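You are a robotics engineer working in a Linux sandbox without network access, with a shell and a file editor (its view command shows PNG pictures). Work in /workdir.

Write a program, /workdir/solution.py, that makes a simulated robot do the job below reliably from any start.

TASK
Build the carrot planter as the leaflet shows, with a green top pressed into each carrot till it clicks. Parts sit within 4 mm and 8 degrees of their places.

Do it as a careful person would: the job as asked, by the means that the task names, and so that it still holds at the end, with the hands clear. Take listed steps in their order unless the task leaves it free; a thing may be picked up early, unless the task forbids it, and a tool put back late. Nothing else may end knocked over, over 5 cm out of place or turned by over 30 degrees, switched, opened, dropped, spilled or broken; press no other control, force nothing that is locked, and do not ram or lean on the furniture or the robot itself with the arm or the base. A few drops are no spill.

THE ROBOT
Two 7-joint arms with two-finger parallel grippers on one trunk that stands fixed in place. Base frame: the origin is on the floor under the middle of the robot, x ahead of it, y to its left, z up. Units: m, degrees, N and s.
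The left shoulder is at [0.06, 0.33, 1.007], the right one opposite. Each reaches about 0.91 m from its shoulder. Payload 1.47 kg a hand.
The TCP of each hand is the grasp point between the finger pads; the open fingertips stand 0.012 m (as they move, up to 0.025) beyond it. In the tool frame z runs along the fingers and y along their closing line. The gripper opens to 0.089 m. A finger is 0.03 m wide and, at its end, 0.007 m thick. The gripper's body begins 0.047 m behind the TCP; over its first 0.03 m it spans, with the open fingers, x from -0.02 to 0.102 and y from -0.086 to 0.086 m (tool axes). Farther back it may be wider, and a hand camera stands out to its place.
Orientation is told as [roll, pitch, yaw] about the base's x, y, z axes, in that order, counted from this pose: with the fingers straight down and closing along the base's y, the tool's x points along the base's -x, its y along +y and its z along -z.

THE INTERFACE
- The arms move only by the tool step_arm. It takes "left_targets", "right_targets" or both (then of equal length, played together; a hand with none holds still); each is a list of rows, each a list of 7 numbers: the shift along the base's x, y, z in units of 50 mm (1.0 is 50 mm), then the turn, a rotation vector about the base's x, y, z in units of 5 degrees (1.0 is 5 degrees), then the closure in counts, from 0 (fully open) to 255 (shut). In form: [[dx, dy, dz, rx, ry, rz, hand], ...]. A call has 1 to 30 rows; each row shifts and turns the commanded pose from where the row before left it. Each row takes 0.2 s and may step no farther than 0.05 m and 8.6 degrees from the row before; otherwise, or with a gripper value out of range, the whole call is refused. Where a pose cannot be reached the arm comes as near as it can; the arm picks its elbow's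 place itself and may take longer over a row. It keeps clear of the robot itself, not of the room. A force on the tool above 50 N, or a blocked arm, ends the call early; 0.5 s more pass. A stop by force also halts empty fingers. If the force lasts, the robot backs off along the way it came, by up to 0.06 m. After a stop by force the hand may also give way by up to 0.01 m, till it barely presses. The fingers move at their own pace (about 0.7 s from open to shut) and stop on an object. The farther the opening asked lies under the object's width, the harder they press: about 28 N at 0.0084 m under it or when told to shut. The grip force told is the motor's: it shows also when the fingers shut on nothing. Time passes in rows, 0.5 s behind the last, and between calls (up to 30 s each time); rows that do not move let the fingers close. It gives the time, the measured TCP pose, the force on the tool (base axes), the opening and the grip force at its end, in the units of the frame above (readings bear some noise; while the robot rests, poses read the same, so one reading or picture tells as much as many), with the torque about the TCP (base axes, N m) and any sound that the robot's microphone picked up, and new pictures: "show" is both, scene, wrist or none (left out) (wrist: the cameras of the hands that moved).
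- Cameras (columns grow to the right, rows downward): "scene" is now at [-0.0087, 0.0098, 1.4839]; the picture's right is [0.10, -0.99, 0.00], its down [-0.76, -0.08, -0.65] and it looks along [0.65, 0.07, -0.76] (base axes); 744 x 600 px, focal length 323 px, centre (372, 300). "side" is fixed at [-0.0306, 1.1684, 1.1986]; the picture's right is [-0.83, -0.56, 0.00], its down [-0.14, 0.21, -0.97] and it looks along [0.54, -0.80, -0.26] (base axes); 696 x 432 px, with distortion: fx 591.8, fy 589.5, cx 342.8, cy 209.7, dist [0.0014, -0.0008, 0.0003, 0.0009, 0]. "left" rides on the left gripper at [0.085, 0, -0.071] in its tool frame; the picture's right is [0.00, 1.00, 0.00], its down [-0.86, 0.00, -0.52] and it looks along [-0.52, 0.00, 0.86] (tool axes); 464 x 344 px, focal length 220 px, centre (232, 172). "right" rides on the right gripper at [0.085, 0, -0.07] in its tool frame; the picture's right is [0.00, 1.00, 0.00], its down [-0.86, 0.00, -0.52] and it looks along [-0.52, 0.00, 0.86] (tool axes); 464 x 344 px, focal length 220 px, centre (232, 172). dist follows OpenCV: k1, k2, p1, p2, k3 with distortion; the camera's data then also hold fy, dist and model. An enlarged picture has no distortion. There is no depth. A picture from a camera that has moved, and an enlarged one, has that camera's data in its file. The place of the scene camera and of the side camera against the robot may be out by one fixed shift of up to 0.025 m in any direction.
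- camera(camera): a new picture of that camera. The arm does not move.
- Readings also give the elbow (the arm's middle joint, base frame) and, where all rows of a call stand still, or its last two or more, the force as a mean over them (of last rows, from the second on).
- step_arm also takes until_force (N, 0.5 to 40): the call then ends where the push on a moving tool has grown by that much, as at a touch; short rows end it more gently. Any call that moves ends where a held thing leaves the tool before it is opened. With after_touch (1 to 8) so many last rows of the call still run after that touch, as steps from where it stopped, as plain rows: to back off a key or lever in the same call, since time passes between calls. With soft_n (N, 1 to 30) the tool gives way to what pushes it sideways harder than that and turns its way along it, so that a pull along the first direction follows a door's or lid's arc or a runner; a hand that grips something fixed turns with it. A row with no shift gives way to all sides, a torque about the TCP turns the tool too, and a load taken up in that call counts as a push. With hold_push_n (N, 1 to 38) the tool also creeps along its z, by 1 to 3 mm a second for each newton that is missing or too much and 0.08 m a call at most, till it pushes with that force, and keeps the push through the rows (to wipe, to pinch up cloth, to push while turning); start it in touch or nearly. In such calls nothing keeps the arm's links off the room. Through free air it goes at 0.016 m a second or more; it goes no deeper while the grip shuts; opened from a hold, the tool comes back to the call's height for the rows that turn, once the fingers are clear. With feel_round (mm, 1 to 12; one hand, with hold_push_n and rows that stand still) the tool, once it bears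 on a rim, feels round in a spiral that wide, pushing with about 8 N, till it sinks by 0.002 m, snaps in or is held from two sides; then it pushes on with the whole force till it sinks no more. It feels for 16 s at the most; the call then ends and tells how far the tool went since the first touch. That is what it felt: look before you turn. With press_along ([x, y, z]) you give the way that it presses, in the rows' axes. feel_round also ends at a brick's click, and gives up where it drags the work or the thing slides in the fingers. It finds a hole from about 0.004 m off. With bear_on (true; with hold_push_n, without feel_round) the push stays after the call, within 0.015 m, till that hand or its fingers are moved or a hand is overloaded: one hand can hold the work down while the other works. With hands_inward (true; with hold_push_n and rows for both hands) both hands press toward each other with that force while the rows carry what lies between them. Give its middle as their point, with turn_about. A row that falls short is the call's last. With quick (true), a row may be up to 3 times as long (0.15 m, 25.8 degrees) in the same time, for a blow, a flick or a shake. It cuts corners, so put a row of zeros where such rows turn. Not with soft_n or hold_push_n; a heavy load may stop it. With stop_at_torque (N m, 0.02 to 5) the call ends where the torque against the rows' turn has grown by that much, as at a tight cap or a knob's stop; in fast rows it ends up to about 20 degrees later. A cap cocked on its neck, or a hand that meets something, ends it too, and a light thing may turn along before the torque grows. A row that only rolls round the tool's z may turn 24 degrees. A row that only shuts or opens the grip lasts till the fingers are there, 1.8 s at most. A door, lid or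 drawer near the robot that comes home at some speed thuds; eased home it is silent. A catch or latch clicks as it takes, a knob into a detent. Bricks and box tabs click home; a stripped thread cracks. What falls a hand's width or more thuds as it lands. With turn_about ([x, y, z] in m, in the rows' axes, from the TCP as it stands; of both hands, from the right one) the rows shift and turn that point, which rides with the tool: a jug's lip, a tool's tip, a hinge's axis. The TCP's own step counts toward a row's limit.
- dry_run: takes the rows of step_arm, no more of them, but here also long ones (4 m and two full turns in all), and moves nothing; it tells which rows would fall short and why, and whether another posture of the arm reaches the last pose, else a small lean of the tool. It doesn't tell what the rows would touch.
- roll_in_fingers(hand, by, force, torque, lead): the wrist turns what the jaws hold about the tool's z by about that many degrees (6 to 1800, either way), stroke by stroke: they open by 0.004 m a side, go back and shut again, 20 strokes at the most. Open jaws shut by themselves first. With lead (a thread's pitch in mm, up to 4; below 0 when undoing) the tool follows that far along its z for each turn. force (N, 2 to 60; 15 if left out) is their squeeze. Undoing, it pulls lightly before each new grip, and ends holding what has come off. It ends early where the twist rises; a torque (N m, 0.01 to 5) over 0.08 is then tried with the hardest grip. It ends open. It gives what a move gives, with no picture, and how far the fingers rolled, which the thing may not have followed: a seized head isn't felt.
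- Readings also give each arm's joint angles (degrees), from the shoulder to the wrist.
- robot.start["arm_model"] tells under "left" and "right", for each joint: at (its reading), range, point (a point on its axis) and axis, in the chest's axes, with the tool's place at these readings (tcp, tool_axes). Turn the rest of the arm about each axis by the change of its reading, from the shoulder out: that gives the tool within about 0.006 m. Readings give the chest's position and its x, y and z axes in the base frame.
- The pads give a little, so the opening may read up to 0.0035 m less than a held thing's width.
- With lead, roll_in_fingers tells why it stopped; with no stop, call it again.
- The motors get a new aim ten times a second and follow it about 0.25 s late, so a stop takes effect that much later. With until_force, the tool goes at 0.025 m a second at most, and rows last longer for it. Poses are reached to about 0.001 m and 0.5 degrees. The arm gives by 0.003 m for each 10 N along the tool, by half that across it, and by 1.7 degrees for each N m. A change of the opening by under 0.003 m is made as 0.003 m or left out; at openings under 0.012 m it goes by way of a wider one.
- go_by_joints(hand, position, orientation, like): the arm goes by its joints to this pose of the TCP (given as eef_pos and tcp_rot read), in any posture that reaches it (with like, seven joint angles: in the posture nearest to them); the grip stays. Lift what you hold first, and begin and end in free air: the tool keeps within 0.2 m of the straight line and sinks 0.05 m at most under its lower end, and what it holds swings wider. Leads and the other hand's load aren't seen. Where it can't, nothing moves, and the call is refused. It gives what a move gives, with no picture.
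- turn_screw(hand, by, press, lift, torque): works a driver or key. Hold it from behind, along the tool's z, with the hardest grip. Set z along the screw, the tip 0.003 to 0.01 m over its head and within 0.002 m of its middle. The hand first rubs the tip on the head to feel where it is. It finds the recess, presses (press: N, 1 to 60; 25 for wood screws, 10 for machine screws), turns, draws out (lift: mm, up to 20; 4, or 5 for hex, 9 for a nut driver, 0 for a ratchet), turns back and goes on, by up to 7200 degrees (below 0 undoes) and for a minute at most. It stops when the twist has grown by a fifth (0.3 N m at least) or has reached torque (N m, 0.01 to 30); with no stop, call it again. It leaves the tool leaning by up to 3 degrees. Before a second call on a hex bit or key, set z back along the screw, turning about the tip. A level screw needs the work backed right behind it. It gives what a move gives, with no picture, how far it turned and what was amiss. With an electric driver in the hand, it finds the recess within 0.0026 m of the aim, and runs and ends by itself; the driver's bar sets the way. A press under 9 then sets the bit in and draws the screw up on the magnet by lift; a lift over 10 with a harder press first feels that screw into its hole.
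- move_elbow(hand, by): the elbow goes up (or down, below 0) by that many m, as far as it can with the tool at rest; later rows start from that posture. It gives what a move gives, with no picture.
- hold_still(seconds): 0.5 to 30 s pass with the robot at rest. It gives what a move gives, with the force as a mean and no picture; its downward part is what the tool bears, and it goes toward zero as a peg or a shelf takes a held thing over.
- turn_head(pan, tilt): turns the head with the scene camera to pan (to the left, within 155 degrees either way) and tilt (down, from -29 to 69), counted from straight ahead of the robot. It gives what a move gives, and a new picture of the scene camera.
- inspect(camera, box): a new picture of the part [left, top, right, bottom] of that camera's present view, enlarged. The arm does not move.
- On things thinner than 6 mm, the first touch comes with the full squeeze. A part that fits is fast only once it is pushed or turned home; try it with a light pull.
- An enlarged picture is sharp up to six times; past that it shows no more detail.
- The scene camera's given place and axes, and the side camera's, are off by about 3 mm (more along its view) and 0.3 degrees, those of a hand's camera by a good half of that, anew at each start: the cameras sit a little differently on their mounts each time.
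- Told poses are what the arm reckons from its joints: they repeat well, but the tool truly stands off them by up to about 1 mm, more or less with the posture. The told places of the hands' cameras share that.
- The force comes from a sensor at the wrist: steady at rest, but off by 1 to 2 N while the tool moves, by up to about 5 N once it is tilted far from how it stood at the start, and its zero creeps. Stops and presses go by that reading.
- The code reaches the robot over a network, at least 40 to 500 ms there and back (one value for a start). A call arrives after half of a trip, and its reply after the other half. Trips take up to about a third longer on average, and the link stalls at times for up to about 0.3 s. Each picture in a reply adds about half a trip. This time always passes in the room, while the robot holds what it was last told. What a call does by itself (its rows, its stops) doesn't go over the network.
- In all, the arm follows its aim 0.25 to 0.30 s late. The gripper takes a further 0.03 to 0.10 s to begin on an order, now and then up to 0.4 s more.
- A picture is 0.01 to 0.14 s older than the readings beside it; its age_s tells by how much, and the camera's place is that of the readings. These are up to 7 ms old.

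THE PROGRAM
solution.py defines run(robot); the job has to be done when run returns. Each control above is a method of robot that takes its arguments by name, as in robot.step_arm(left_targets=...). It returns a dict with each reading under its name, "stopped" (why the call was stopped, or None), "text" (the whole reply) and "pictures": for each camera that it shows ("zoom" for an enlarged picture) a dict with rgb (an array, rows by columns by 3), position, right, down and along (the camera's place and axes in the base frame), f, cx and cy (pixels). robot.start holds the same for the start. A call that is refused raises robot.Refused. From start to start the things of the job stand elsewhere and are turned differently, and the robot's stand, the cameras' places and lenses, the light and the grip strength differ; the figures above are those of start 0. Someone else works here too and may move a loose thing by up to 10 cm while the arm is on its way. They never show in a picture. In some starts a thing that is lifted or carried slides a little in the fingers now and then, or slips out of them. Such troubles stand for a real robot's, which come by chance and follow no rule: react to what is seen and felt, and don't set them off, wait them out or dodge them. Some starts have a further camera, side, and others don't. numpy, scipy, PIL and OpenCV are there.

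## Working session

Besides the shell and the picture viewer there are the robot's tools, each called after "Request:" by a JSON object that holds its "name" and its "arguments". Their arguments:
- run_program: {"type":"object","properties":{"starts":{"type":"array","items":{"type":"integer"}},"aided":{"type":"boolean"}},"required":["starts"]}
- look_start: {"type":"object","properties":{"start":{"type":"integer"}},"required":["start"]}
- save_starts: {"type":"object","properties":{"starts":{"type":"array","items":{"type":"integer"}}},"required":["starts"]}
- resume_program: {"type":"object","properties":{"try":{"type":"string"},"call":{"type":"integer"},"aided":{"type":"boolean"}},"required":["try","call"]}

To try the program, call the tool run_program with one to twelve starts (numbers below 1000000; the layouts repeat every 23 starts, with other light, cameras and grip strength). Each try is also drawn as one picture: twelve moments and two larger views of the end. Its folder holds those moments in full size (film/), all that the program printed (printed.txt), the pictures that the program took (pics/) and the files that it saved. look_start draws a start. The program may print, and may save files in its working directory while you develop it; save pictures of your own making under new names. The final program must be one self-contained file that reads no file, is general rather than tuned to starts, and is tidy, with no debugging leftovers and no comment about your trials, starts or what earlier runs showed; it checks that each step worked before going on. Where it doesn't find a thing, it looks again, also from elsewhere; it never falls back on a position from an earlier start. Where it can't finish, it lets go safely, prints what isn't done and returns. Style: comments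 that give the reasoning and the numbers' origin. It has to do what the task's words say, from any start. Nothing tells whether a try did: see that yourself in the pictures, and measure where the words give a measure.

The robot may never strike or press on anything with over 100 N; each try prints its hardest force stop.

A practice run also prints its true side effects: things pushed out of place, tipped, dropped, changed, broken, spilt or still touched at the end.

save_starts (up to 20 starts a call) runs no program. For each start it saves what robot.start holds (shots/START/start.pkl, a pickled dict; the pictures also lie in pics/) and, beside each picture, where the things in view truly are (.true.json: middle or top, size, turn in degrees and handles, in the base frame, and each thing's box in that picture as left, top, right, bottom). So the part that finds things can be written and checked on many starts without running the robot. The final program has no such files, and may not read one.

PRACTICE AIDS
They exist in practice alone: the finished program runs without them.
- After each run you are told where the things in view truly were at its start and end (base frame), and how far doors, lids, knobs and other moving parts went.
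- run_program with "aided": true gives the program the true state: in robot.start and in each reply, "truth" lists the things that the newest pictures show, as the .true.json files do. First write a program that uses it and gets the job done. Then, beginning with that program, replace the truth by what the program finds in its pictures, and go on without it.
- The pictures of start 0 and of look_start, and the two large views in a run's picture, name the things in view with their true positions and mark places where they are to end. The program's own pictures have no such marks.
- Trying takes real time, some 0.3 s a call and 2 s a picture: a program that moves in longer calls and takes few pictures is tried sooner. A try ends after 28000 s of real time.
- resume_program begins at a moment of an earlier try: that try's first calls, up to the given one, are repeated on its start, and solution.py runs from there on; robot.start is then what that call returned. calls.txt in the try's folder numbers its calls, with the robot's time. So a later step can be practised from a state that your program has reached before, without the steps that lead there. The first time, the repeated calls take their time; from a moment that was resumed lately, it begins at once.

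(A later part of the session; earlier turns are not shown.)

```bash
cd /workdir; cat src/10_geometry.py src/20_arm.py src/30_models.py
```

```text
"""Builds the carrot planter in the leaflet's order: side panels, end panels, soil board, carrots, tops, sign.

The mat, the planter's base and the racks are fixed to each other and to the table, so the program first
finds this "kit" in its pictures and from then on works in the kit's frame: origin on the mat under the
middle of the base, x away from the robot, y to the left, z up. Lengths are in millimetres and angles in
degrees, except in the calls to the robot and in the small corrections of the pose fits (radians).
"""
import dataclasses
import functools
import itertools

import cv2
import numpy as np
from scipy.cluster.vq import kmeans2
from scipy.sparse.csgraph import dijkstra
from scipy.spatial import ConvexHull
from scipy.spatial.distance import cdist
from scipy.spatial.transform import Rotation

# ----------------------------------------------------------------------------------------------------------
# Poses and solids
# ----------------------------------------------------------------------------------------------------------

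EX, EY, EZ = np.eye(3)
RANDOM = np.random.default_rng(0)


def unit(v):
    v = np.asarray(v, float)
    return v / np.maximum(np.linalg.norm(v, axis=-1, keepdims=True), 1e-12)


def rot(axis, degrees):
    return Rotation.from_rotvec(unit(axis) * np.radians(degrees)[..., None]).as_matrix()


def axes(z, x):
    """The rotation with this z axis and with its x axis as near to x as can be."""
    z = unit(z)
    y = unit(np.cross(z, x))
    return np.column_stack([np.cross(y, z), y, z])


def pose(p=(0, 0, 0), R=np.eye(3)):
    """A 4 by 4 pose, or a stack of them."""
    T = np.zeros(np.broadcast_shapes(np.shape(p)[:-1], R.shape[:-2]) + (4, 4))
    T[..., :3, :3], T[..., :3, 3], T[..., 3, 3] = R, p, 1
    return T


def inv(T):
    return np.linalg.inv(T)


def apply(T, points):
    return np.asarray(points, float) @ T[:3, :3].T + T[:3, 3]


def raised(T, height):
    return pose(height * EZ) @ T


def nudge(step):
    """The pose change made of a shift and a rotation vector (radians)."""
    return pose(step[:3], Rotation.from_rotvec(step[3:]).as_matrix())


def difference(A, B):
    """Distance and angle between two poses."""
    cos = (np.trace(A[:3, :3].T @ B[:3, :3]) - 1) / 2
    return np.linalg.norm(A[:3, 3] - B[:3, 3]), np.degrees(np.arccos(np.clip(cos, -1, 1)))


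def angle(a, b):
    return np.degrees(np.arccos(np.clip(np.sum(unit(a) * unit(b), -1), -1, 1)))


def block(centre, half, radius=0.0, R=np.eye(3)):
    """A solid: a box grown by a radius, kept as its pose with a fifth column (half sizes, radius)."""
    return np.column_stack([pose(centre, R), [*half, radius]])


def box(x, y, z):
    spans = np.array([x, y, z], float)
    return block(spans.mean(1), np.ptp(spans, axis=1) / 2)


def rod(a, b, radius, half_width=0.0):
    """A capsule from a to b, widened by half_width along x."""
    along = np.subtract(b, a) + 1e-6 * EZ
    return block(np.add(a, b) / 2, (half_width, 0, np.linalg.norm(along) / 2), radius, axes(along, EX))


def placed(T, solids):
    """The solids moved by a pose, or by each of a stack of poses."""
    frames = T[..., None, :, :] @ solids[..., :4]
    return np.concatenate([frames, np.broadcast_to(solids[..., 4:], frames.shape[:-1] + (1,))], -1)


def gaps(moving, fixed, enough=20.0):
    """For each of a stack of solid sets, its least distance from the fixed solids, up to `enough`.

    Pairs that may be near are tried along their separating axes, which never overstates the distance.
    """
    stack = moving.reshape(-1, *moving.shape[-3:])
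    least = np.full(len(stack), float(enough))
    centre = stack[..., :3, 3]
    reach = np.linalg.norm(stack[..., :3, 4], axis=-1) + stack[..., 3, 4] + enough
    span = np.einsum("bij,bj->bi", np.abs(fixed[:, :3, :3]), fixed[:, :3, 4]) + fixed[:, 3:, 4]
    low, high = (centre - reach[..., None]).min((0, 1)), (centre + reach[..., None]).max((0, 1))
    for other in fixed[np.all((fixed[:, :3, 3] + span > low) & (fixed[:, :3, 3] - span < high), 1)]:
        local, size = (centre - other[:3, 3]) @ other[:3, :3], other[:3, 4]
        outside = local - np.clip(local, -size, size)
        near = np.sum(outside ** 2, -1) < (reach + other[3, 4]) ** 2
        if not near.any():
            continue
        own, offset = stack[near], local[near]
        frame, half = own[:, :3, :3].transpose(0, 2, 1) @ other[:3, :3], own[:, :3, 4]
        back = np.einsum("nij,nj->ni", frame, offset)
        normals = unit(np.concatenate([
            frame, np.broadcast_to(np.eye(3), frame.shape), outside[near][:, None],
            (back - np.clip(back, -half, half))[:, None] @ frame,
            np.cross(frame[:, :, None], np.eye(3)).reshape(-1, 9, 3)], 1) + 1e-9)
        apart = (np.abs(normals @ offset[..., None]) - np.abs(normals @ frame.transpose(0, 2, 1)) @ half[..., None])
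        apart = (apart[..., 0] - np.abs(normals) @ size).max(1) - own[:, 3, 4] - other[3, 4]
        np.minimum.at(least, np.nonzero(near)[0], apart)
    return least.reshape(moving.shape[:-3])


def first_hit(eye, rays, solids):
    """How far each ray from the eye gets before it meets a solid. Rounded solids count as square here."""
    reach = np.full(len(rays), 1e4)
    for solid in solids:
        half, offset = solid[:3, 4] + solid[3, 4] - 0.3, eye - solid[:3, 3]
        clear = offset @ offset - half @ half
        near = np.flatnonzero(-rays @ offset > np.sqrt(clear)) if clear > 0 else np.arange(len(rays))
        start, way = (offset @ solid[:3, :3])[:, None], solid[:3, :3].T @ rays[near].T + 1e-9
        a, b = (-half[:, None] - start) / way, (half[:, None] - start) / way
        enter, leave = np.minimum(a, b).max(0), np.maximum(a, b).min(0)
        reach[near] = np.where((enter < leave) & (enter > 0), np.minimum(enter, reach[near]), reach[near])
    return reach


def hidden(points, eye, solids):
    """Which points the solids hide from the eye. Points on a solid's near side count as seen."""
    return first_hit(eye, unit(points - eye), solids) < np.linalg.norm(points - eye, axis=1)


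# ----------------------------------------------------------------------------------------------------------
# The robot's arms and grippers
# ----------------------------------------------------------------------------------------------------------

HANDS = ("left", "right")
CAMERAS = ("scene",) + HANDS
OTHER = {"left": "right", "right": "left"}
FINGERS_DOWN = np.diag([-1.0, 1.0, -1.0])

# The chain of robot.start["arm_model"], turned back to all joints at zero: the axes alternate between z and
# y, and the left arm counts its z joints the other way round.
SHOULDER = {"left": np.array([60.0, 330, 1007]), "right": np.array([60.0, -330, 1007])}
MIRROR = {"left": np.array([-1.0, 1, -1, 1, -1, 1, -1]), "right": np.ones(7)}
UPPER_ARM, FOREARM, WRIST = np.array([[52.5, 0, 293], [-77.5, 0, 342.5], [-76, 0, 246.9]])
# Its joint ranges, with elbow and wrist cut short of where the arm folds onto itself.
JOINT_LOW = np.array([-175.0, -116, -175, 23, -175, -95, -175])
JOINT_HIGH = np.array([175.0, 118, 175, 168, 175, 135, 175])
REST = np.array([0.0, -40, 0, 95, 0, 100])

# Capsules (two ends, radius) that cover the right arm's links as pictures show them, in the frames that
# link_frames gives. The left arm is its mirror image.
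CAPSULES = [
    [((0, 0, 90), (0, 0, 190), 56), ((0, 10, 190), (20, 50, 245), 50), ((20, 50, 245), (52, 45, 293), 52)],
    [((0, 0, 0), (0, -50, 0), 54), ((0, -58, 0), (-77, -58, 60), 42), ((-77, -35, 75), (-77, 0, 130), 48)],
    [((0, 0, -220), (0, 0, -130), 45), ((0, -10, -130), (0, -45, -70), 44), ((0, -45, -70), (0, -52, 3), 46)],
    [((0, 0, 0), (-76, 0, -10), 46), ((-76, 0, -10), (-76, 0, 60), 44), ((0, 0, 0), (-60, 0, 40), 42)]]
LINKS = {hand: [np.array([rod(np.multiply(a, (1, side, 1)), np.multiply(b, (1, side, 1)), r) for a, b, r in link])
                for link in CAPSULES] for hand, side in (("left", -1), ("right", 1))}
# The deck, the mast with the head, and the columns that the shoulders stand on.
TRUNK = np.array([box((-400, 175), (-450, 450), (0, 745)), rod((-70, 0, 750), (-70, 0, 1480), 95)])
COLUMN = {hand: rod(at - 260 * EZ, at, 80)[None] for hand, at in SHOULDER.items()}

CAMERA_ON_HAND = pose((85, 0, -70.5), axes((-0.515, 0, 0.857), EY))
FULL_OPENING, EMPTY = 88.8, 1.0


def spin(axis, radians):
    c, s = np.cos(radians), np.sin(radians)
    R = np.zeros(np.shape(radians) + (3, 3))
    i, j = (axis + 1) % 3, (axis + 2) % 3
    R[..., axis, axis], R[..., i, i], R[..., j, j], R[..., i, j], R[..., j, i] = 1, c, c, -s, s
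    return R


def link_frames(hand, joints):
    """Poses of upper arm, forearm (two links), wrist and tool in the robot's base frame."""
    q = np.moveaxis(np.radians(joints * MIRROR[hand]), -1, 0)
    R3 = spin(2, q[0]) @ spin(1, q[1]) @ spin(2, q[2])
    R4 = R3 @ spin(1, q[3])
    R5 = R4 @ spin(2, q[4])
    R6 = R5 @ spin(1, q[5])
    elbow = SHOULDER[hand] + R3 @ UPPER_ARM
    wrist = elbow + R4 @ FOREARM
    frames = np.tile(np.eye(4), (5, *q[0].shape, 1, 1))
    frames[..., :3, :3] = R3, R4, R5, R6, R6 @ spin(2, q[6] + np.pi)
    frames[..., :3, 3] = 0 * elbow + SHOULDER[hand], elbow, wrist, wrist, wrist + R6 @ WRIST
    return frames


def postures(hand, T):
    """Joint angles that put the tool at T (base frame): one family, sampled over the last joint.

    The last joint fixes the wrist's place and so the elbow's bend; the elbow then has to swing round the
    line from shoulder to wrist until the forearm is square to the wrist's hinge.
    """
    q7 = np.radians(np.arange(-172, 172, 0.75))
    R6 = T[:3, :3] @ spin(2, np.pi - q7)
    line = T[:3, 3] - R6 @ WRIST - SHOULDER[hand]
    length = np.linalg.norm(line, axis=1)
    foot = (UPPER_ARM @ UPPER_ARM - FOREARM @ FOREARM + length ** 2) / (2 * length)
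    height = np.sqrt(np.maximum(UPPER_ARM @ UPPER_ARM - foot ** 2, 0))
    rise = np.arctan2(height, foot) + np.arctan2(UPPER_ARM[0], UPPER_ARM[2])
    fall = np.arctan2(height, length - foot) - np.arctan2(FOREARM[0], FOREARM[2])
    line = unit(line)
    along = np.sum(line * R6[:, :, 1], 1)
    across = R6[:, :, 1] - along[:, None] * line
    cos = along / np.tan(fall) / np.maximum(np.linalg.norm(across, axis=1), 1e-9)
    k = np.repeat(np.flatnonzero((height > 0) & (np.abs(cos) <= 1)), 2)
    sin = np.sqrt(1 - cos[k] ** 2) * np.resize([1, -1], len(k))
    line, across, rise, fall, R6 = line[k], unit(across[k]), rise[k, None], fall[k, None], R6[k]
    out = cos[k, None] * across + sin[:, None] * np.cross(line, across)
    a3, a5 = np.cos(rise) * line + np.sin(rise) * out, np.cos(fall) * line - np.sin(fall) * out
    a4, a6, a7 = np.cross(out, line), R6[:, :, 1], R6[:, :, 2]
    q1 = np.arctan2(a3[:, 1], a3[:, 0])

    def turn(a, b, about):
        return np.arctan2(np.sum(np.cross(a, b) * about, 1), np.sum(a * b, 1))

    q = np.degrees(np.column_stack([q1, np.arccos(np.clip(a3[:, 2], -1, 1)), turn(spin(2, q1) @ EY, a4, a3),
                                    rise + fall, turn(a4, a6, a5), turn(a5, a7, a6), q7[k]]))
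    q = np.vstack([q, q * [1, -1, 1, 1, 1, 1, 1] + [180, 0, 180, 0, 0, 0, 0]])
    q = (q * MIRROR[hand] + 180) % 360 - 180
    return q[np.all((q > JOINT_LOW + 3) & (q < JOINT_HIGH - 3), 1)]


def knuckle_swing(opening):
    """Each finger rides on 55 mm links that stand at 40.15 degrees to the tool's z when fully open."""
    return 40.15 - np.degrees(np.arcsin((opening / 2 - 8.95) / 55))


def fingertip(opening):
    """How far the fingertips stand beyond the TCP: 12 mm when open, nearly 25 mm when about shut."""
    return 55 * np.cos(np.radians(40.15 - knuckle_swing(opening))) - 30


def finger_solids(opening):
    """A 7 mm plate carries the pad; from 9 mm behind the tip a narrower rib makes the finger 14 mm thick."""
    y, z = opening / 2, fingertip(opening)
    one = np.array([box((-15.5, 15.5), (y, y + 7), (z - 40, z)), box((-9.5, 9.5), (y + 7, y + 14), (z - 42, z - 8.5))])
    return np.concatenate([one, placed(pose(R=rot(EZ, 180)), one)])


def palm_solids(opening):
    """The rest of the hand, measured in pictures and grown by about 2 mm: linkage, housing, camera."""
    y, z = opening / 2, fingertip(opening)
    inner, outer = (0, y + 11.5, z - 45), (0, y + 26, z - 61)
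    knee = np.array([0, 35, -91]) + rot(EX, knuckle_swing(opening)) @ [0, 45, 24]
    linkage = np.array([rod(inner, outer, 7, 5), rod(inner, (0, 20, -76), 7, 9),
                        rod(outer, knee, 8, 1), rod(knee, (0, 35, -91), 8, 1)])
    housing = [block((2, 0, -68), (23, 45, 15), 8), block((0, 0, -115), (22, 33, 22), 18),
               block((-46, 0, -100), (11, 17, 19), 2), rod((0, 0, -140), (0, 0, -175), 41),
               rod((0, 45, -165), (0, -45, -165), 13), rod((85, 0, -88), (38, 0, -122), 9),
               block((91, 0, -81), (12, 13, 12), 2, CAMERA_ON_HAND[:3, :3])]
    return np.concatenate([linkage, placed(pose(R=rot(EZ, 180)), linkage), housing])


def hand_solids(opening):
    return np.concatenate([finger_solids(opening), palm_solids(opening)])


def arm_solids(hand, frames):
    return np.concatenate([placed(frame, link) for frame, link in zip(frames, LINKS[hand])], -3)


def stretch(hand, T):
    """For tool poses in the base frame, the least distance of the wrist from the shoulder (649 at full stretch)."""
    line = T[..., :3, 3] - WRIST[2] * T[..., :3, 2] - SHOULDER[hand]
    along = np.sum(line * T[..., :3, 2], -1)
    return np.hypot(along, np.sqrt(np.sum(line ** 2, -1) - along ** 2 + 1e-6) + WRIST[0])


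# ----------------------------------------------------------------------------------------------------------
# The kit and its parts. All sizes were measured in enlarged pictures taken from several sides.
# ----------------------------------------------------------------------------------------------------------

def rectangle(x, y, half_x, half_y, z):
    return np.array([(x + a * half_x, y + b * half_y, z) for a, b in ((-1, -1), (1, -1), (1, 1), (-1, 1))], float)


def circle(x, y, radius, z, corners=20):
    a = np.arange(corners) * 2 * np.pi / corners
    return np.column_stack([x + radius * np.cos(a), y + radius * np.sin(a), np.full(corners, z)])


def turned(profile):
    """Corners of a convex lathe shape, from its (z, radius) pairs."""
    return np.vstack([circle(0, 0, radius, z, 32) for z, radius in profile])


def slab(outline, half_x):
    """Corners of a flat convex piece, from its (y, z) outline."""
    return np.array([(x, y, z) for y, z in outline for x in (-half_x, half_x)], float)


def corners(solid):
    return apply(solid[:, :4], np.array(list(itertools.product((-1, 1), repeat=3))) * solid[:3, 4])


def surface(pieces, count):
    """Random points on the outside of convex pieces, and their normals."""
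    hulls = [ConvexHull(piece) for piece in pieces]
    triangles = np.vstack([hull.points[hull.simplices] for hull in hulls])
    areas = np.linalg.norm(np.cross(*np.diff(triangles, axis=1).swapaxes(0, 1)), axis=1)
    chosen = RANDOM.choice(len(areas), count, p=areas / areas.sum())
    points = np.einsum("ni,nij->nj", RANDOM.dirichlet(np.ones(3), count), triangles[chosen])
    normals = np.vstack([hull.equations[:, :3] for hull in hulls])[chosen]
    outside = np.all([((points + 0.3 * normals) @ hull.equations[:, :3].T + hull.equations[:, 3]).max(1) > 0
                      for hull in hulls], 0)
    return points[outside], normals[outside]


def evenly(rows, count):
    """So many of the rows, each as far as can be from those before."""
    chosen, distance = [0], np.inf
    while len(chosen) < count:
        distance = np.minimum(distance, np.linalg.norm(rows - rows[chosen[-1]], axis=1))
        chosen.append(distance.argmax())
    return rows[chosen]


class Shape:
    """A thing as solids (to keep clear of), convex pieces (its outline) and closed lines on its faces."""

    def __init__(self, solids, pieces, lines):
        self.solids, self.pieces = np.array(solids), pieces
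        marks = []
        for line, facing in lines:
            for a, b in zip(line, np.roll(line, -1, 0)):
                length = np.linalg.norm(b - a)
                count = max(1, int(length / (2.5 if length < 40 else 7)))
                marks += [(a + (b - a) * (i + 0.5) / count, unit(b - a), facing) for i in range(count)]
        self.marks = np.array(marks, float).reshape(-1, 3, 3)


TABLE_Z, BASE_Z, POST_Z, SOCKET_Z, RACK_Z = -8.0, 16.0, 82.0, 40.0, 10.0
MIDDLE_Y, SOCKET_Y = 20.0, -147.0
HOLE_YS = 42.0 * np.arange(-2, 3)
TABLE = box((-295, 560), (-625, 625), (-70, TABLE_Z))
MAT = box((-245, 85), (-410, 410), (-30, 0))
# Fixed blocks as (x, y, half x, half y, top): the base, its socket for the sign, the racks of the side and end
# panels, the sign's stand, and the two blocks with spare holes for tops and carrots.
BLOCKS = [(0, 0, 50, 175, BASE_Z), (0, SOCKET_Y, 13.9, 13.9, SOCKET_Z), (-115, 0, 34.7, 125.3, RACK_Z),
          (-130, 290, 15.7, 72.2, RACK_Z), (45, -290, 17.7, 17.7, 22), (-77.5, -305, 50.4, 77.9, 12),
          (7.5, 305, 55, 82.4, 32)]


def kit_shape():
    solids = [TABLE, MAT] + [box((x - a, x + a), (y - b, y + b), (-20, z)) for x, y, a, b, z in BLOCKS]
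    lines = [rectangle(*sizes) for sizes in BLOCKS + [(-80, 0, 165, 410, 0), (0, SOCKET_Y, 5.6, 5.6, SOCKET_Z)]]
    lines += [circle(0, MIDDLE_Y + y, 6.05, BASE_Z) for y in HOLE_YS]
    for (x, y, _, _, z), radius in zip(BLOCKS[-2:], (3.9, 10.55)):
        lines += [circle(x + 32.5 * (-1) ** i, y + 30 * i, radius, z) for i in range(-2, 3)]
    post = [(15, 112), (22.35, 112), (22.35, 117.1), (29.65, 117.1), (29.65, 112), (37, 112), (37, 134), (15, 134),
            (15, 126.65), (20.05, 126.65), (20.05, 119.35), (15, 119.35)]
    for a, b in itertools.product((-1, 1), repeat=2):
        solids.append(block((26 * a, MIDDLE_Y + 123 * b, POST_Z / 2), (11, 11, POST_Z / 2)))
        lines.append(np.array([(a * x, MIDDLE_Y + b * y, POST_Z) for x, y in post]))
    solids += [box((-232, -172), (y - 5, y + 5), (0, 12)) for y in (-105, 105)]
    return Shape(solids, [], [(line, EZ) for line in lines])


KIT = kit_shape()
# The leaflet is an A3 sheet that leans back on a prop. Its origin is the middle of its lower edge.
LEAN = pose(R=rot(EY, 29.5))
LEAFLET = np.array([*placed(LEAN, box((-4, 10), (-216, 216), (0, 312))[None]),
                    box((0, 185), (-216, 216), (-5, 4)), box((90, 185), (-150, 150), (0, 150))])
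# The table stands in a corner, with a second table on its left.
ROOM = np.array([box((-2000, 1000), (-900, -606), (-800, 2000)), box((540, 900), (-900, 2000), (-800, 2000)),
                 box((-80, 560), (625, 2000), (-70, 10)), box((-80, 560), (800, 2000), (0, 120))])


def ramp(value, low, high):
    return np.clip((value - low) / (high - low), 0, 1)


# Colour classes, from 0 to 1. Each camera is first balanced so that the kit's wood reads as WOOD.
WOOD = np.array([175, 147, 103])


def orange(r, g, b):
    """Shaded wood is nearly as saturated as a carrot, but yellower; an overexposed carrot is yellower too."""
    return ramp(g / r - 0.15 * ramp(g, 100, 140), 0.66, 0.58) * ramp(b / g, 0.56, 0.44) * ramp(r, 45, 75)


def green(r, g, b):
    return ramp(g / (np.maximum(r, b) + 3), 1.15, 1.4)


def white(r, g, b):
    """Bluer than the table, brighter and less blue than the mat."""
    return ramp(b / r, 0.74, 0.82) * ramp(b / r - r / 500, 0.88, 0.78) * ramp(r, 65, 95)


def shade(r, g, b):
    return ramp(r, 105, 80) * ramp(b / r, 1, 0.9)


def brown(r, g, b):
    """The soil board is duller than a carrot, and redder in hue (0.5 to 0.65) than the wood (up to 0.42)."""
    return ramp((r - g) / np.maximum(r - b, 1), 0.42, 0.48) * ramp(r - b, 6, 14) * ramp(r - b, 100, 80)


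def black(r, g, b):
    return ramp(np.maximum(r, np.maximum(g, b)), 60, 35)


def wooden(r, g, b):
    return ramp(b / r, 0.8, 0.7) * ramp(r, 40, 60) * ramp(np.abs(g / r - 0.8), 0.22, 0.14)


class Kind(Shape):
    """A sort of part. Its frame is the kit's when it is built in, with the origin at the middle of its foot.

    `same` are the turns about its middle that leave it looking the same, `rests` the ways it may lie about,
    and `paint` tells which of the `colours` a point of its surface has, or -1 where there is a hole.
    """

    def __init__(self, name, colours, solids, pieces, lines, same, rests, paint=lambda x, y, z: 0 * x):
        super().__init__(solids, pieces, lines)
        self.name, self.colours, self.rests = name, colours, np.array(rests)
        self.corners = np.vstack(pieces)
        self.middle = EZ * self.corners[:, 2].max() / 2
        self.radius = np.linalg.norm(self.corners - self.middle, axis=1).max()
        self.same = [pose(self.middle - R @ self.middle, R) for R in [np.eye(3)] + same]
        points, normals = surface(pieces, 6000)
        self.points = evenly(points, 40)
        # Patches of the surface: their middles, their normals scaled by their areas, and their colours.
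        samples = np.column_stack([points, 5 * normals, 1000 * paint(*points.T)])[paint(*points.T) >= 0]
        patches, labels = kmeans2(samples, evenly(samples, 140), minit="matrix")
        middles, normals, areas = patches[:, :3], patches[:, 3:6] / 5, 160 * np.bincount(labels) / len(labels)
        self.skin = middles - 0.5 * normals, normals * areas[:, None]
        self.coats = np.round(patches[:, 6] / 1000).astype(int)

    def at(self, middle, R):
        return pose(middle - R @ self.middle, R)


def panel_kind(name, half, rests):
    """A white board, 6 by 54 mm in section, whose edges are chamfered by 1.5 mm at the top and the foot."""
    rims = [rectangle(0, 0, 3 - cut, half - cut, z) for cut, z in ((1.2, 0), (0, 1.5), (0, 52.5), (1.2, 54))]
    faces = [(np.array([(3 * x, y, z) for y, z in ((-half, 1.5), (half, 1.5), (half, 52.5), (-half, 52.5))]), x * EX)
             for x in (-1, 1)]
    return Kind(name, [white], [box((-3, 3), (-half, half), (0, 54))], [np.vstack(rims)], faces, HALF_TURNS, rests)


def soil_kind():
    solids = [box((-29, 29), (-111.1, 111.1), (0, 8)), box((-14, 14), (-129, 129), (0, 8))]
    side = np.array([(14, -129), (14, -111.1), (29, -111.1), (29, 111.1), (14, 111.1), (14, 129)])
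    lines = [(line, facing) for z, facing in ((0, -EZ), (8, EZ))
             for line in [np.column_stack([np.vstack([side, -side]), np.full(12, z)])]
             + [circle(0, y, 14.75, z, 24) for y in HOLE_YS]]
    return Kind("soil board", [brown], solids, [corners(s) for s in solids], lines, HALF_TURNS, [UPRIGHT, FLAT],
                lambda x, y, z: -1 * (np.hypot(x, y - HOLE_YS[:, None]).min(0) < 15))


def carrot_kind():
    heights, radii = np.transpose(CARROT_PROFILE)
    solids = [block(z * EZ, (0, 0, 2), np.interp(z, heights, radii)) for z in (5, 13, 22, 32, 43, 55, 68, 82)]
    solids.append(block(93 * EZ, (4.5, 4.5, 0), 7))
    crown = [(circle(0, 0, radius, 100), EZ) for radius in (3.8, radii[-1])]
    return Kind("carrot", [orange], solids, [turned(CARROT_PROFILE)], crown, [], [rot(EY, 85), UPRIGHT, rot(EY, 180)])


def top_kind():
    side = np.array([(0, 13), (5.3, 13), (9.2, 20), (13.2, 30), (15.4, 39), (16, 45), (15.3, 49), (13.6, 50.6),
                     (11.5, 49.7), (8.5, 46.3), (5.4, 41.5), (0, 28)])
    middle = np.array([(5.3, 13), (5.4, 41.5), (4.3, 50), (2.7, 56), (1.2, 59.3), (0, 60)])
    leaves = [side, side * (-1, 1), np.vstack([middle, middle * (-1, 1)])]
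    pieces = [turned([(0, 2.6), (1, 3.5), (10, 3.5)]), turned([(10, 7), (13, 7)])] + [slab(leaf, 4) for leaf in leaves]
    solids = [rod(3.5 * EZ, 10 * EZ, 3.5), block(11.5 * EZ, (5, 5, 0), 1.8), box((-4, 4), (-4.5, 4.5), (13, 60))]
    solids += [block((0, 7.6 * y, 32.5), (2, 2.6, 16.5), 2, rot(EX, -17 * y)) for y in (-1, 1)]
    return Kind("top", [green], solids, pieces, [], HALF_TURNS[2:], [rot(EY, 93), UPRIGHT, rot(EX, 74)])


def sign_kind():
    solids = [box((-5, 5), (-5, 5), (0, 86)), box((-5, 5), (-36, 36), (85, 127))]
    faces = [(np.array([(5 * x, y, z) for y, z in ((-33, 88), (33, 88), (33, 124), (-33, 124))]), x * EX)
             for x in (-1, 1)]
    return Kind("sign", [wooden, black], solids, [corners(s) for s in solids], faces, HALF_TURNS[2:], [FLAT, UPRIGHT],
                lambda x, y, z: (np.abs(y) < 33) & (np.abs(z - 106) < 18))


HALF_TURNS = [rot(axis, 180) for axis in np.eye(3)]
UPRIGHT, FLAT = np.eye(3), rot(EY, 90)
CARROT_PROFILE = [(0, 2.3), (1.2, 3.2), (8, 5), (17, 6.95), (25, 8.45), (35, 10.05), (45, 11.4), (55, 12.55),
                  (65, 13.4), (75, 14.05), (83, 14.4), (88, 14.5), (92, 14.1), (95, 13.35), (98, 11.9), (100, 9.9)]
SIDE_PANEL = panel_kind("side panel", 116, [UPRIGHT, FLAT])
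END_PANEL = panel_kind("end panel", 19.4, [UPRIGHT, FLAT, rot(EX, 30), rot(EX, 60), rot(EX, 90)])
SOIL, CARROT, TOP, SIGN = soil_kind(), carrot_kind(), top_kind(), sign_kind()

# Where the parts belong, in the leaflet's order. A carrot's tip ends 8 mm down a hole of the base.
PLACES = {SIDE_PANEL: [pose((x, MIDDLE_Y, BASE_Z)) for x in (26, -26)],
          END_PANEL: [pose((0, MIDDLE_Y + y, BASE_Z), rot(EZ, 90)) for y in (-123, 123)],
          SOIL: [pose((0, MIDDLE_Y, BASE_Z + 54))],
          CARROT: [pose((0, MIDDLE_Y + y, 8)) for y in HOLE_YS],
          TOP: [pose((0, MIDDLE_Y + y, 98)) for y in HOLE_YS],
          SIGN: [pose((0, SOCKET_Y, BASE_Z))]}
# The slots of the racks. They are looked at first, and count only if the pictures show the part there.
SLOTS = {SIDE_PANEL: [(-92, 0, 0), (-138, 0, 0)], END_PANEL: [(-130, 250, 0), (-130, 330, 0)],
         SOIL: [(-202.3, 0, 12)], SIGN: [(45, -290, 0)]}
```

```bash
cd /workdir; cat src/60_plan.py
```

```text
# ----------------------------------------------------------------------------------------------------------
# Choosing a grasp that suits both where a part lies and where it is to go
# ----------------------------------------------------------------------------------------------------------

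# The hand comes in along its fingers from this far, lifts a part by this much, and halts this far over a mouth.
APPROACH, LIFT, HOVER = 55.0, 50.0, 28.0


class Pinch:
    """All the ways of closing the jaws across one spot of a part, as tool poses in the part's frame.

    The hand may swing round the closing line, and the spot may lie on the pads at several depths behind the
    fingertips and offsets from their middle. `cost` tells how unwelcome the pinch is, `play` how much wider
    the jaws stand on each side as they come. A `rough` pinch only serves to bring the part into the open.
    """

    def __init__(self, spot, closing, width, depths, offsets=(0,), cost=0.0, play=5.0, rough=False, flat=False):
        self.spot, self.width, self.play, self.rough = np.array(spot, float), width, play, rough
        self.flat = flat
        swing, depth, offset = np.array(list(itertools.product(range(36), depths, offsets)), float).T
        R = rot(closing, 10 * swing) @ axes(closing, EY if abs(closing[0]) > 0.5 else EX)[:, [1, 2, 0]]
        on_pad = np.column_stack([offset, 0 * offset, fingertip(width) - depth])
        self.grasps = pose(self.spot - np.einsum("nij,nj->ni", R, on_pad), R).reshape(36, -1, 4, 4)
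        self.costs = (cost + 8 / depth + (offset / 8) ** 2).reshape(36, -1)


class Handling:
    """How a kind of part is handled.

    `turns` leave it as good as before, `entry` is how deep it goes into its place, `slide` how much of that
    it may slide on its own where the fingers can't follow, and `release` how far each finger then opens.
    """

    def __init__(self, pinches, turns, entry, slide, release):
        self.pinches, self.turns = pinches, np.array(turns)
        self.entry, self.slides, self.release = entry, np.linspace(0, slide, int(slide / 3) + 2), release


def top_pinches():
    """A lying top is taken across its leaves, or roughly so, or by its length or its collar where it is hemmed in.

    The pads' friction holds up to 26 degrees off the line between their touching points; the slants stay well
    within that, or the top would be squeezed out like a pip.
    """
    depths, offsets = (2, 3.5, 5), (-11, -6, 0, 6, 11)
    return ([Pinch((0, 0, 45), EY, 32, depths + (9,), offsets, play=3), Pinch((0, 0, 38), EX, 8, (12,), flat=True)]
            + [Pinch((0, slant / 20, 40), rot(EX, slant) @ EY, 33, depths, (-4, 0, 4), 2, 3, True) for slant in (-18, 18)]
            + [Pinch((0, 0, 30), rot(EX, slant) @ EZ, 60, depths, (-6, 0, 6), 4, 3, True) for slant in (-10, 0, 10)]
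            + [Pinch((0, 0, 11.5), EY, 14, depths, (-11, 11), 4, 3, True)]
            + [Pinch((x, 0, 11.5), EZ, 3, (3,), offsets, 6, 4.5, True) for x in (-6.2, 6.2)])


# With the corner of its pads, a slanting hand still gets at the edges of a board that lies flat.
TO_CORNER = (-12.5, -7, 0, 7, 12.5)
HANDLING = {
    SIDE_PANEL: Handling([Pinch((0, y, 40), EX, 6, (13,), cost=abs(y) / 20, play=7, flat=True) for y in (0, 40)]
                         + [Pinch((0, y, 27), EZ, 54, (2, 6), TO_CORNER, 8 + y / 20) for y in (0, 40)],
                         SIDE_PANEL.same, POST_Z - BASE_Z, 52, 4),
    END_PANEL: Handling([Pinch((0, 0, 49), EX, 6, (5,), play=6, flat=True),
                         Pinch((0, 0, 46), EY, 38.8, (2, 6), TO_CORNER, cost=6, play=4),
                         Pinch((0, 0, 27), EZ, 54, (2, 6), TO_CORNER, cost=6, play=4, rough=True),
                         Pinch((0, 10, 27), EX, 6, (8,), cost=2, flat=True, rough=True)],
                        END_PANEL.same, POST_Z - BASE_Z, 40, 4),
    SOIL: Handling([Pinch((0, y, 4), EX, 58, (3, 8), cost=y / 15, flat=True) for y in (0, 42)], SOIL.same, 12, 6, 4),
    CARROT: Handling([Pinch((0, 0, 86), EY, 29, (5, 10), (-8, 0, 8), play=4)]
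                     + [Pinch((0, 0, z), EY, width, (3, 6), (-10, 0, 10), 3 + abs(z - 55) / 20, 3.5, True)
                        for z, width in ((15, 17.5), (50, 26), (88, 29))],
                     pose(R=rot(EZ, np.arange(0, 360, 15))), 70, 12, 2.5),
    TOP: Handling(top_pinches(), TOP.same, 10, 2, 2),
    SIGN: Handling([Pinch((0, 0, 112), EX, 10, (13,), flat=True), Pinch((0, 0, 106), EY, 72, (2, 10), cost=2)]
                   + [Pinch((0, 0, 62), closing, 10, (3, 10), cost=1, flat=True) for closing in (EX, EY)],
                   SIGN.same, SOCKET_Z - BASE_Z, 4, 4)}


def tightness(tools, width, play, obstacles):
    """The cost of putting the hand at each of the poses with its jaws a little open; infinite if it won't fit.

    The first two obstacles are the table and the mat, which the fingertips may all but touch.
    """
    costs = np.full(tools.shape[:-2], np.inf)
    fits = tools[..., 2, 2] < 0.2
    total = angle(tools[fits][:, :3, 2], -EZ) / 20
    for solids, others, least, ample in ((finger_solids(width + 2 * play), obstacles[2:], 0.5, 4),
                                         (palm_solids(width + 2 * play), obstacles, 2, 14),
                                         (finger_solids(width + 2 * play), obstacles[:2], -0.7, -0.6),
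                                         (finger_solids(width), obstacles[:2], -0.7, 0.5)):
        if not fits.any():
            return costs
        gap = gaps(placed(tools[fits], solids), others, ample)
        fits[fits], total = gap > least, (total + 4 * ramp(gap, ample, least) ** 2)[gap > least]
    costs[fits] = total
    return costs


@dataclasses.dataclass
class Move:
    """A way to bring a part to a goal: into a place of the planter or, if `place` is None, onto a free spot.

    The tool goes to `part.T @ turn @ grasp` and later to `slide` above `goal @ grasp`. `chains` are the
    arm's postures at these two ends, as way_cost gives them.
    """
    part: Part
    hand: str
    pinch: Pinch
    turn: np.ndarray
    grasp: np.ndarray
    goal: np.ndarray
    slide: float
    place: np.ndarray
    chains: list
    cost: float
    origin: np.ndarray = None


def backed(T, distance):
    return T @ pose(-distance * EZ)


def levelled(part):
    """The pose to grasp a part by. A lying carrot or top may be rolled about its length; the jaws needn't be."""
    x, y, z = part.T[2, :3]
    if abs(z) < 0.7 and (part.kind is CARROT or part.kind is TOP and abs(y) < 0.17):
        return part.kind.at(part.middle, axes(part.T[:3, 2], np.copysign(1, x) * EZ))
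    return part.T


def way_cost(rig, hand, tool, rise, opening, obstacles, near):
    """Postures for the tool's pose, drawn back and raised; and their cost, if the hand is free between them."""
    passed = np.array([T for share in (0.15, 0.35, 0.65, 1)
                       for T in (backed(tool, share * APPROACH), raised(tool, share * rise))])
    # The pose drawn back is reached by go_by_joints, which ends up to 2 mm off.
    room = gaps(placed(passed, hand_solids(opening)), obstacles, 4)
    if room.min() < 0.3 or room[-2] < 3:
        return None, np.inf
    return rig.posture(hand, [backed(tool, APPROACH), tool, raised(tool, rise)], obstacles, near)


def plan(rig, part, goals, place, ignored):
    """The cheapest Move that brings the part to one of the goal poses, or None.

    All grasps are first priced by the room around the hand. The arm's postures take longer to work out, so
    they are priced only for the cheapest grasp of the moment, until one stays the cheapest. The more often
    a part has been tried, the more chance has a say, so that a grasp that failed isn't repeated for ever.
    """
    handling, obstacles, aside = HANDLING[part.kind], rig.scenery(part, *ignored), place is None
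    ends = [levelled(part) @ handling.turns, (np.array(goals)[:, None] @ handling.turns).reshape(-1, 4, 4)]
    slides = (0, 2, 5, 9) if aside else handling.slides
    rises = LIFT, (LIFT if aside else handling.entry + HOVER)
    rows, room, slid, tools = [], [[], []], [], []
    for pinch in handling.pinches:
        if pinch.rough and not aside:
            continue
        palm, fingers = (gaps(placed(pinch.grasps, solids(pinch.width)), part.kind.solids)
                         for solids in (palm_solids, finger_solids))
        costs = np.where((palm > 3) & (fingers > -1.5), pinch.costs, np.inf)
        picks = ends[0][:, None, None] @ pinch.grasps
        chance = min(part.tries, 3) * (RANDOM.uniform(1, 3) + RANDOM.uniform(0, 2, (36, 1)))
        costs = costs + chance + tightness(picks, pinch.width, pinch.play, obstacles)
        swings, variants = np.nonzero(costs.min(0) < np.inf)
        puts = ends[1][:, None] @ pinch.grasps[swings, variants]
        put_costs, heights = np.full(puts.shape[:2], np.inf), np.zeros(puts.shape[:2])
        for slide in slides:
            worth = put_costs > 0.3 * slide
            again = np.full(worth.shape, np.inf)
            again[worth] = tightness(raised(puts[worth], slide), pinch.width, handling.release, obstacles) + 0.3 * slide
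            heights[again < put_costs], put_costs = slide, np.minimum(again, put_costs)
        rows += [(pinch, pinch.grasps[s, v], len(tools) + s) for s, v in zip(swings, variants)]
        tools += list(pinch.grasps[:, 0])
        room[0].append(costs[:, swings, variants])
        room[1].append(put_costs)
        slid.append(heights)
    if not rows:
        return None
    room, slid, group = [np.hstack(costs) for costs in room], np.hstack(slid), [row[2] for row in rows]
    # Grasps that differ only by the spot on the pads share their postures.
    lengths = [np.array([stretch(hand, inv(rig.calibration.base) @ end[:, None] @ np.array(tools)) for hand in HANDS])
               for end in ends]
    guessed = [np.where(length > 642, np.inf, 2.5 + 4 * ramp(length, 570, 640)) for length in lengths]
    priced, chains = [np.full(length.shape, np.nan) for length in lengths], {}
    for step in range(250):
        costs = [room[e] + np.where(np.isnan(priced[e]), guessed[e] + 0.04 * step, priced[e])[:, :, group] for e in (0, 1)]
        totals = costs[0].min(1) + costs[1].min(1)
        h, row = np.unravel_index(totals.argmin(), totals.shape)
        if totals[h, row] == np.inf:
            break
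        (pinch, grasp, g), hand, chosen = rows[row], HANDS[h], [cost[h, :, row].argmin() for cost in costs]
        for e, i in enumerate(chosen):
            if np.isnan(priced[e][h, i, g]):
                slide, near = (slid[i, row], chains[0, h, chosen[0], g][2]) if e else (0, rig.joints(hand))
                chains[e, h, i, g], priced[e][h, i, g] = way_cost(
                    rig, hand, raised(ends[e][i] @ grasp, slide), rises[e] - slide,
                    pinch.width + 2 * (handling.release if e else pinch.play), obstacles, near)
                break
        else:
            return Move(part, hand, pinch, handling.turns[chosen[0]], grasp, ends[1][chosen[1]], slid[chosen[1], row],
                        place, [chains[e, h, i, g] for e, i in enumerate(chosen)], totals[h, row])
    return None


def open_spots(rig, part, near):
    """A few free spots near a point to lay a part on, in easy reach and with its upper end toward a shoulder.

    The mat is preferred, for parts stand out better there than on the table's wood.
    """
    spots = np.pad(grid(np.arange(-225, 40, 15.0), np.arange(-540, 541, 20.0)).reshape(-1, 2), ((0, 0), (0, 1)))
    shoulders = apply(rig.calibration.base, [SHOULDER[hand] for hand in HANDS])
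    toward = (shoulders[np.linalg.norm(spots[:, None] - shoulders, axis=2).argmin(1)] - spots)[:, :2]
    lying = part.kind.rests[np.argmin([np.ptp((part.kind.corners @ R.T)[:, 2]) for R in part.kind.rests])]
    chosen = []
    for swerve in (0, -50, 50, -90, 90):
        R = rot(EZ, np.degrees(np.arctan2(toward[:, 1], toward[:, 0])) + swerve) @ lying
        poses = pose(spots - R @ part.kind.middle, R)
        points = part.kind.corners @ R.swapaxes(1, 2) + poses[:, None, :3, 3]
        levels = ground(points + 20 * unit(points - spots[:, None]))
        poses[:, 2, 3] += levels[:, 0] - points[..., 2].min(1)
        room = gaps(placed(poses, part.kind.solids), rig.scenery(part)[2:], 45)
        costs = (np.abs(np.linalg.norm(toward, axis=1) - 500) / 50 + np.linalg.norm(spots - near, axis=1) / 150
                 + 6 * ramp(room, 45, 10) - levels[:, 0] / 2 + RANDOM.uniform(0, 0.3, len(spots)))
        costs[(np.ptp(levels, axis=1) > 0) | (room < 10) | (points[..., 0].min(1) < -250)] = np.inf
        chosen += [poses[costs.argmin()]] * bool(costs.min() < np.inf)
    return chosen


def cheapest(moves):
    return min(filter(None, moves), key=lambda move: move.cost, default=None)


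def open_places(rig):
    """The places still to be filled, in the leaflet's order.

    Of one kind the farthest from the shoulders comes first, so that no part has to go between two others.
    """
    shoulders = apply(rig.calibration.base, list(SHOULDER.values()))
    return [(kind, place) for kind, places in PLACES.items()
            for place in sorted(places, key=lambda place: -np.linalg.norm(shoulders - place[:3, 3], axis=1).min())
            if not rig.occupant(place)]


def plan_in(rig, part, *ignored):
    """The Move that brings a part to the next open place of its kind, or None."""
    place = next(place for kind, place in open_places(rig) if kind is part.kind)
    # A top may go in askew: the jaws that press it home turn it into line.
    return plan(rig, part, place @ pose(R=rot(EZ, np.arange(-45, 46, 15) if part.kind is TOP else [0])), place, ignored)


def plan_aside(rig, part, *ignored):
    """The Move that lays a part on a spot from which it can go in, or None."""
    for near in (part.middle, (-100, MIDDLE_Y, 0)):
        spots = open_spots(rig, part, near)
        move = plan(rig, part, spots, None, ignored) if spots else None
        if move and plan_in(rig, Part(part.kind, move.goal), part):
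            return move
    return None


@dataclasses.dataclass
class Shove:
    """A push on a part with the shut fingertips, by `stroke` from the tool pose `start`."""
    part: Part
    hand: str
    start: np.ndarray
    stroke: np.ndarray
    goal: np.ndarray
    chain: np.ndarray
    cost: float


def pushed(part, spots, strokes):
    """Where a part comes to lie if these spots of it are moved: it swings round as if trailing behind them."""
    centre, T = apply(part.T, part.kind.skin[0].mean(0)), part.T
    arms = (spots - centre) * (1, 1, 0)
    for _ in range(6):
        R = spin(2, np.cross(arms, strokes / 6)[:, 2] / (np.sum(arms ** 2, 1) + (0.5 * part.kind.radius) ** 2))
        T = pose(spots + strokes / 6, R) @ pose(-spots) @ T
        spots, arms = spots + strokes / 6, np.einsum("nij,nj->ni", R, arms)
    return T


def random_pushes(part, obstacles, count=8000):
    """Pushes for which hand and part have room: the tool's first poses, its strokes, the part's last poses, costs."""
    fingers, (points, normals) = finger_solids(0), surface(part.kind.pieces, count)
    spots, normals = apply(part.T, points), normals @ part.T[:3, :3].T
    chosen = RANDOM.choice(np.argsort(np.abs(normals[:, 2]))[:max(100, np.sum(np.abs(normals[:, 2]) < 0.35))], count)
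    # Within 25 degrees of head-on, the fingers don't slide off.
    spots, ways = spots[chosen], unit((0.3 * RANDOM.uniform(-1, 1, (count, 3)) ** 3 - normals[chosen]) * (1, 1, 0))
    strokes, leans = ways * RANDOM.uniform(15, 30 + part.kind.radius, (count, 1)), RANDOM.uniform(0, 360, count)
    R = rot(EZ, leans) @ rot(EY, 180 - 65 * RANDOM.random(count) ** 2) @ rot(EZ, RANDOM.uniform(0, 360, count))
    # The fingertips go nearly down to the ground or, over racks and blocks, only a little below the spot.
    floor = ground(spots, 10) + RANDOM.uniform(1.5, 4, count)
    floor[::2] = np.maximum(floor, spots[:, 2] - 4)[::2]
    starts = pose(spots, R) @ pose(-fingertip(0) * EZ)
    starts[:, 2, 3] += floor - spots[:, 2] + np.abs(R[:, 2, :2]) @ (15.5, 7)
    for _ in range(20):
        close = gaps(placed(starts, fingers), part.solids, 3) < 3
        starts[close, :3, 3] -= 2 * ways[close]
    costs = tightness(starts, 0, 0, np.concatenate([obstacles, part.solids])) + np.linalg.norm(strokes, axis=1) / 30
    costs[gaps(placed(pose(8 * ways - spots) @ starts, fingers), block((0, 0, 0), (0, 0, 0))[None], 1) > 0] = np.inf
    # What can't swing round is guided along by the things beside it.
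    stuck = np.zeros((count, 2), bool)
    for share in (1, 0.6, 0.3):
        left = costs < np.inf
        spots, ways, strokes, starts, costs, stuck = (a[left] for a in (spots, ways, strokes, starts, costs, stuck))
        if not len(costs):
            return None
        ends = np.stack([pushed(part, spots, share * strokes), pose(share * strokes) @ part.T], 1)
        stuck |= gaps(placed(ends, part.kind.solids), obstacles[2:], 1) < -2.5
        costs += tightness(pose(share * strokes + 4 * ways) @ starts, 0, 0, obstacles) / 3
        costs[stuck.all(1)] = np.inf
    ends = np.where(stuck[:, :1, None], pose(strokes) @ part.T, pushed(part, spots, strokes))
    return starts, strokes + 4 * ways, ends, costs + 3 * stuck[:, 0]


def plan_shove(rig, part):
    """Of many random pushes, the one after which a part is the easiest to take, or at least has the most room."""
    obstacles, best = rig.scenery(part), None
    pushes = random_pushes(part, obstacles)
    for hand in HANDS if pushes else ():
        def reach(tools):
            length = stretch(hand, inv(rig.calibration.base) @ tools)
            return np.where(length > 640, np.inf, 4 * ramp(length, 570, 640))

        starts, strokes, ends, costs = pushes
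        costs = costs + np.maximum(reach(starts), reach(pose(strokes) @ starts))
        order = RANDOM.permutation(np.flatnonzero(costs < costs.min() + 9))[:150]
        if not len(order):
            continue
        ease = 30.0
        for pinch in HANDLING[part.kind].pinches:
            tools = ends[order, None] @ inv(part.T) @ levelled(part) @ pinch.grasps[::2, pinch.costs[0].argmin()]
            prices = tightness(tools, pinch.width, pinch.play + 3, obstacles) + reach(tools) + pinch.costs.min()
            ease = np.minimum(ease, prices.min(1))
        specks = placed(ends[order], np.array([block(point, (0, 0, 0)) for point in part.kind.points]))
        room = gaps(specks[:, :, None], obstacles[2:], 50).mean(1)
        costs[order] += ease - room * ease / 20 + 20 * ramp(specks[..., 0, 3].min(1), -220, -270)
        for i in order[np.argsort(costs[order])][:10]:
            end = pose(strokes[i]) @ starts[i]
            way = [backed(starts[i], APPROACH), starts[i], end, backed(end, APPROACH)]
            chain, cost = rig.posture(hand, way, obstacles, rig.joints(hand))
            if cost < np.inf and gaps(placed(np.array(way), hand_solids(0)), obstacles).min() > 0:
                best = cheapest([best, Shove(part, hand, starts[i], strokes[i], ends[i], chain, costs[i] + cost)])
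    return best


def choose(rig, kind):
    """The next Move for a kind of part: straight to its place, else into the open, else a neighbour out of the way."""
    loose = [part for part in rig.parts if part.place is None and part.T is not None]
    wanted = [part for part in loose if part.kind is kind]

    def near(other, distance):
        return [part for part in wanted if other.kind is not kind and gaps(other.solids, part.solids, 200) < distance]

    return (cheapest(plan_in(rig, part) for part in wanted)
            or cheapest(plan_aside(rig, part) for part in wanted)
            or cheapest(plan_aside(rig, other) for other in loose
                        if any(plan_aside(rig, part, other) for part in near(other, 150)))
            or cheapest(plan_shove(rig, part) for part in (wanted * 5)[:5])
            or cheapest(plan_aside(rig, other) for other in loose if near(other, 40)))


def adapt(rig, move):
    """Works out the end of a Move anew for the way in which the part really sits in the hand."""
    handling, obstacles = HANDLING[move.part.kind], rig.scenery(move.part)
    goals, slides = move.goal @ handling.turns, handling.slides
    tools = pose(slides[:, None] * EZ) @ goals[:, None] @ inv(rig.held[move.hand][1])
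    costs = tightness(tools, move.pinch.width, handling.release, obstacles) + 0.3 * slides
    for i in sorted(range(len(goals)), key=lambda i: difference(goals[i], move.goal)[1]):
        j = costs[i].argmin()
        if costs[i, j] < np.inf:
            chain, cost = way_cost(rig, move.hand, tools[i, j], handling.entry + HOVER - slides[j],
                                   move.pinch.width + 2 * handling.release, obstacles, rig.joints(move.hand))
            if cost < np.inf:
                move.goal, move.slide, move.chains[1] = goals[i], slides[j], chain
                move.grasp = inv(rig.held[move.hand][1])
                return
    raise Setback(f"the {move.part.kind.name} sits too awry in the fingers")
```

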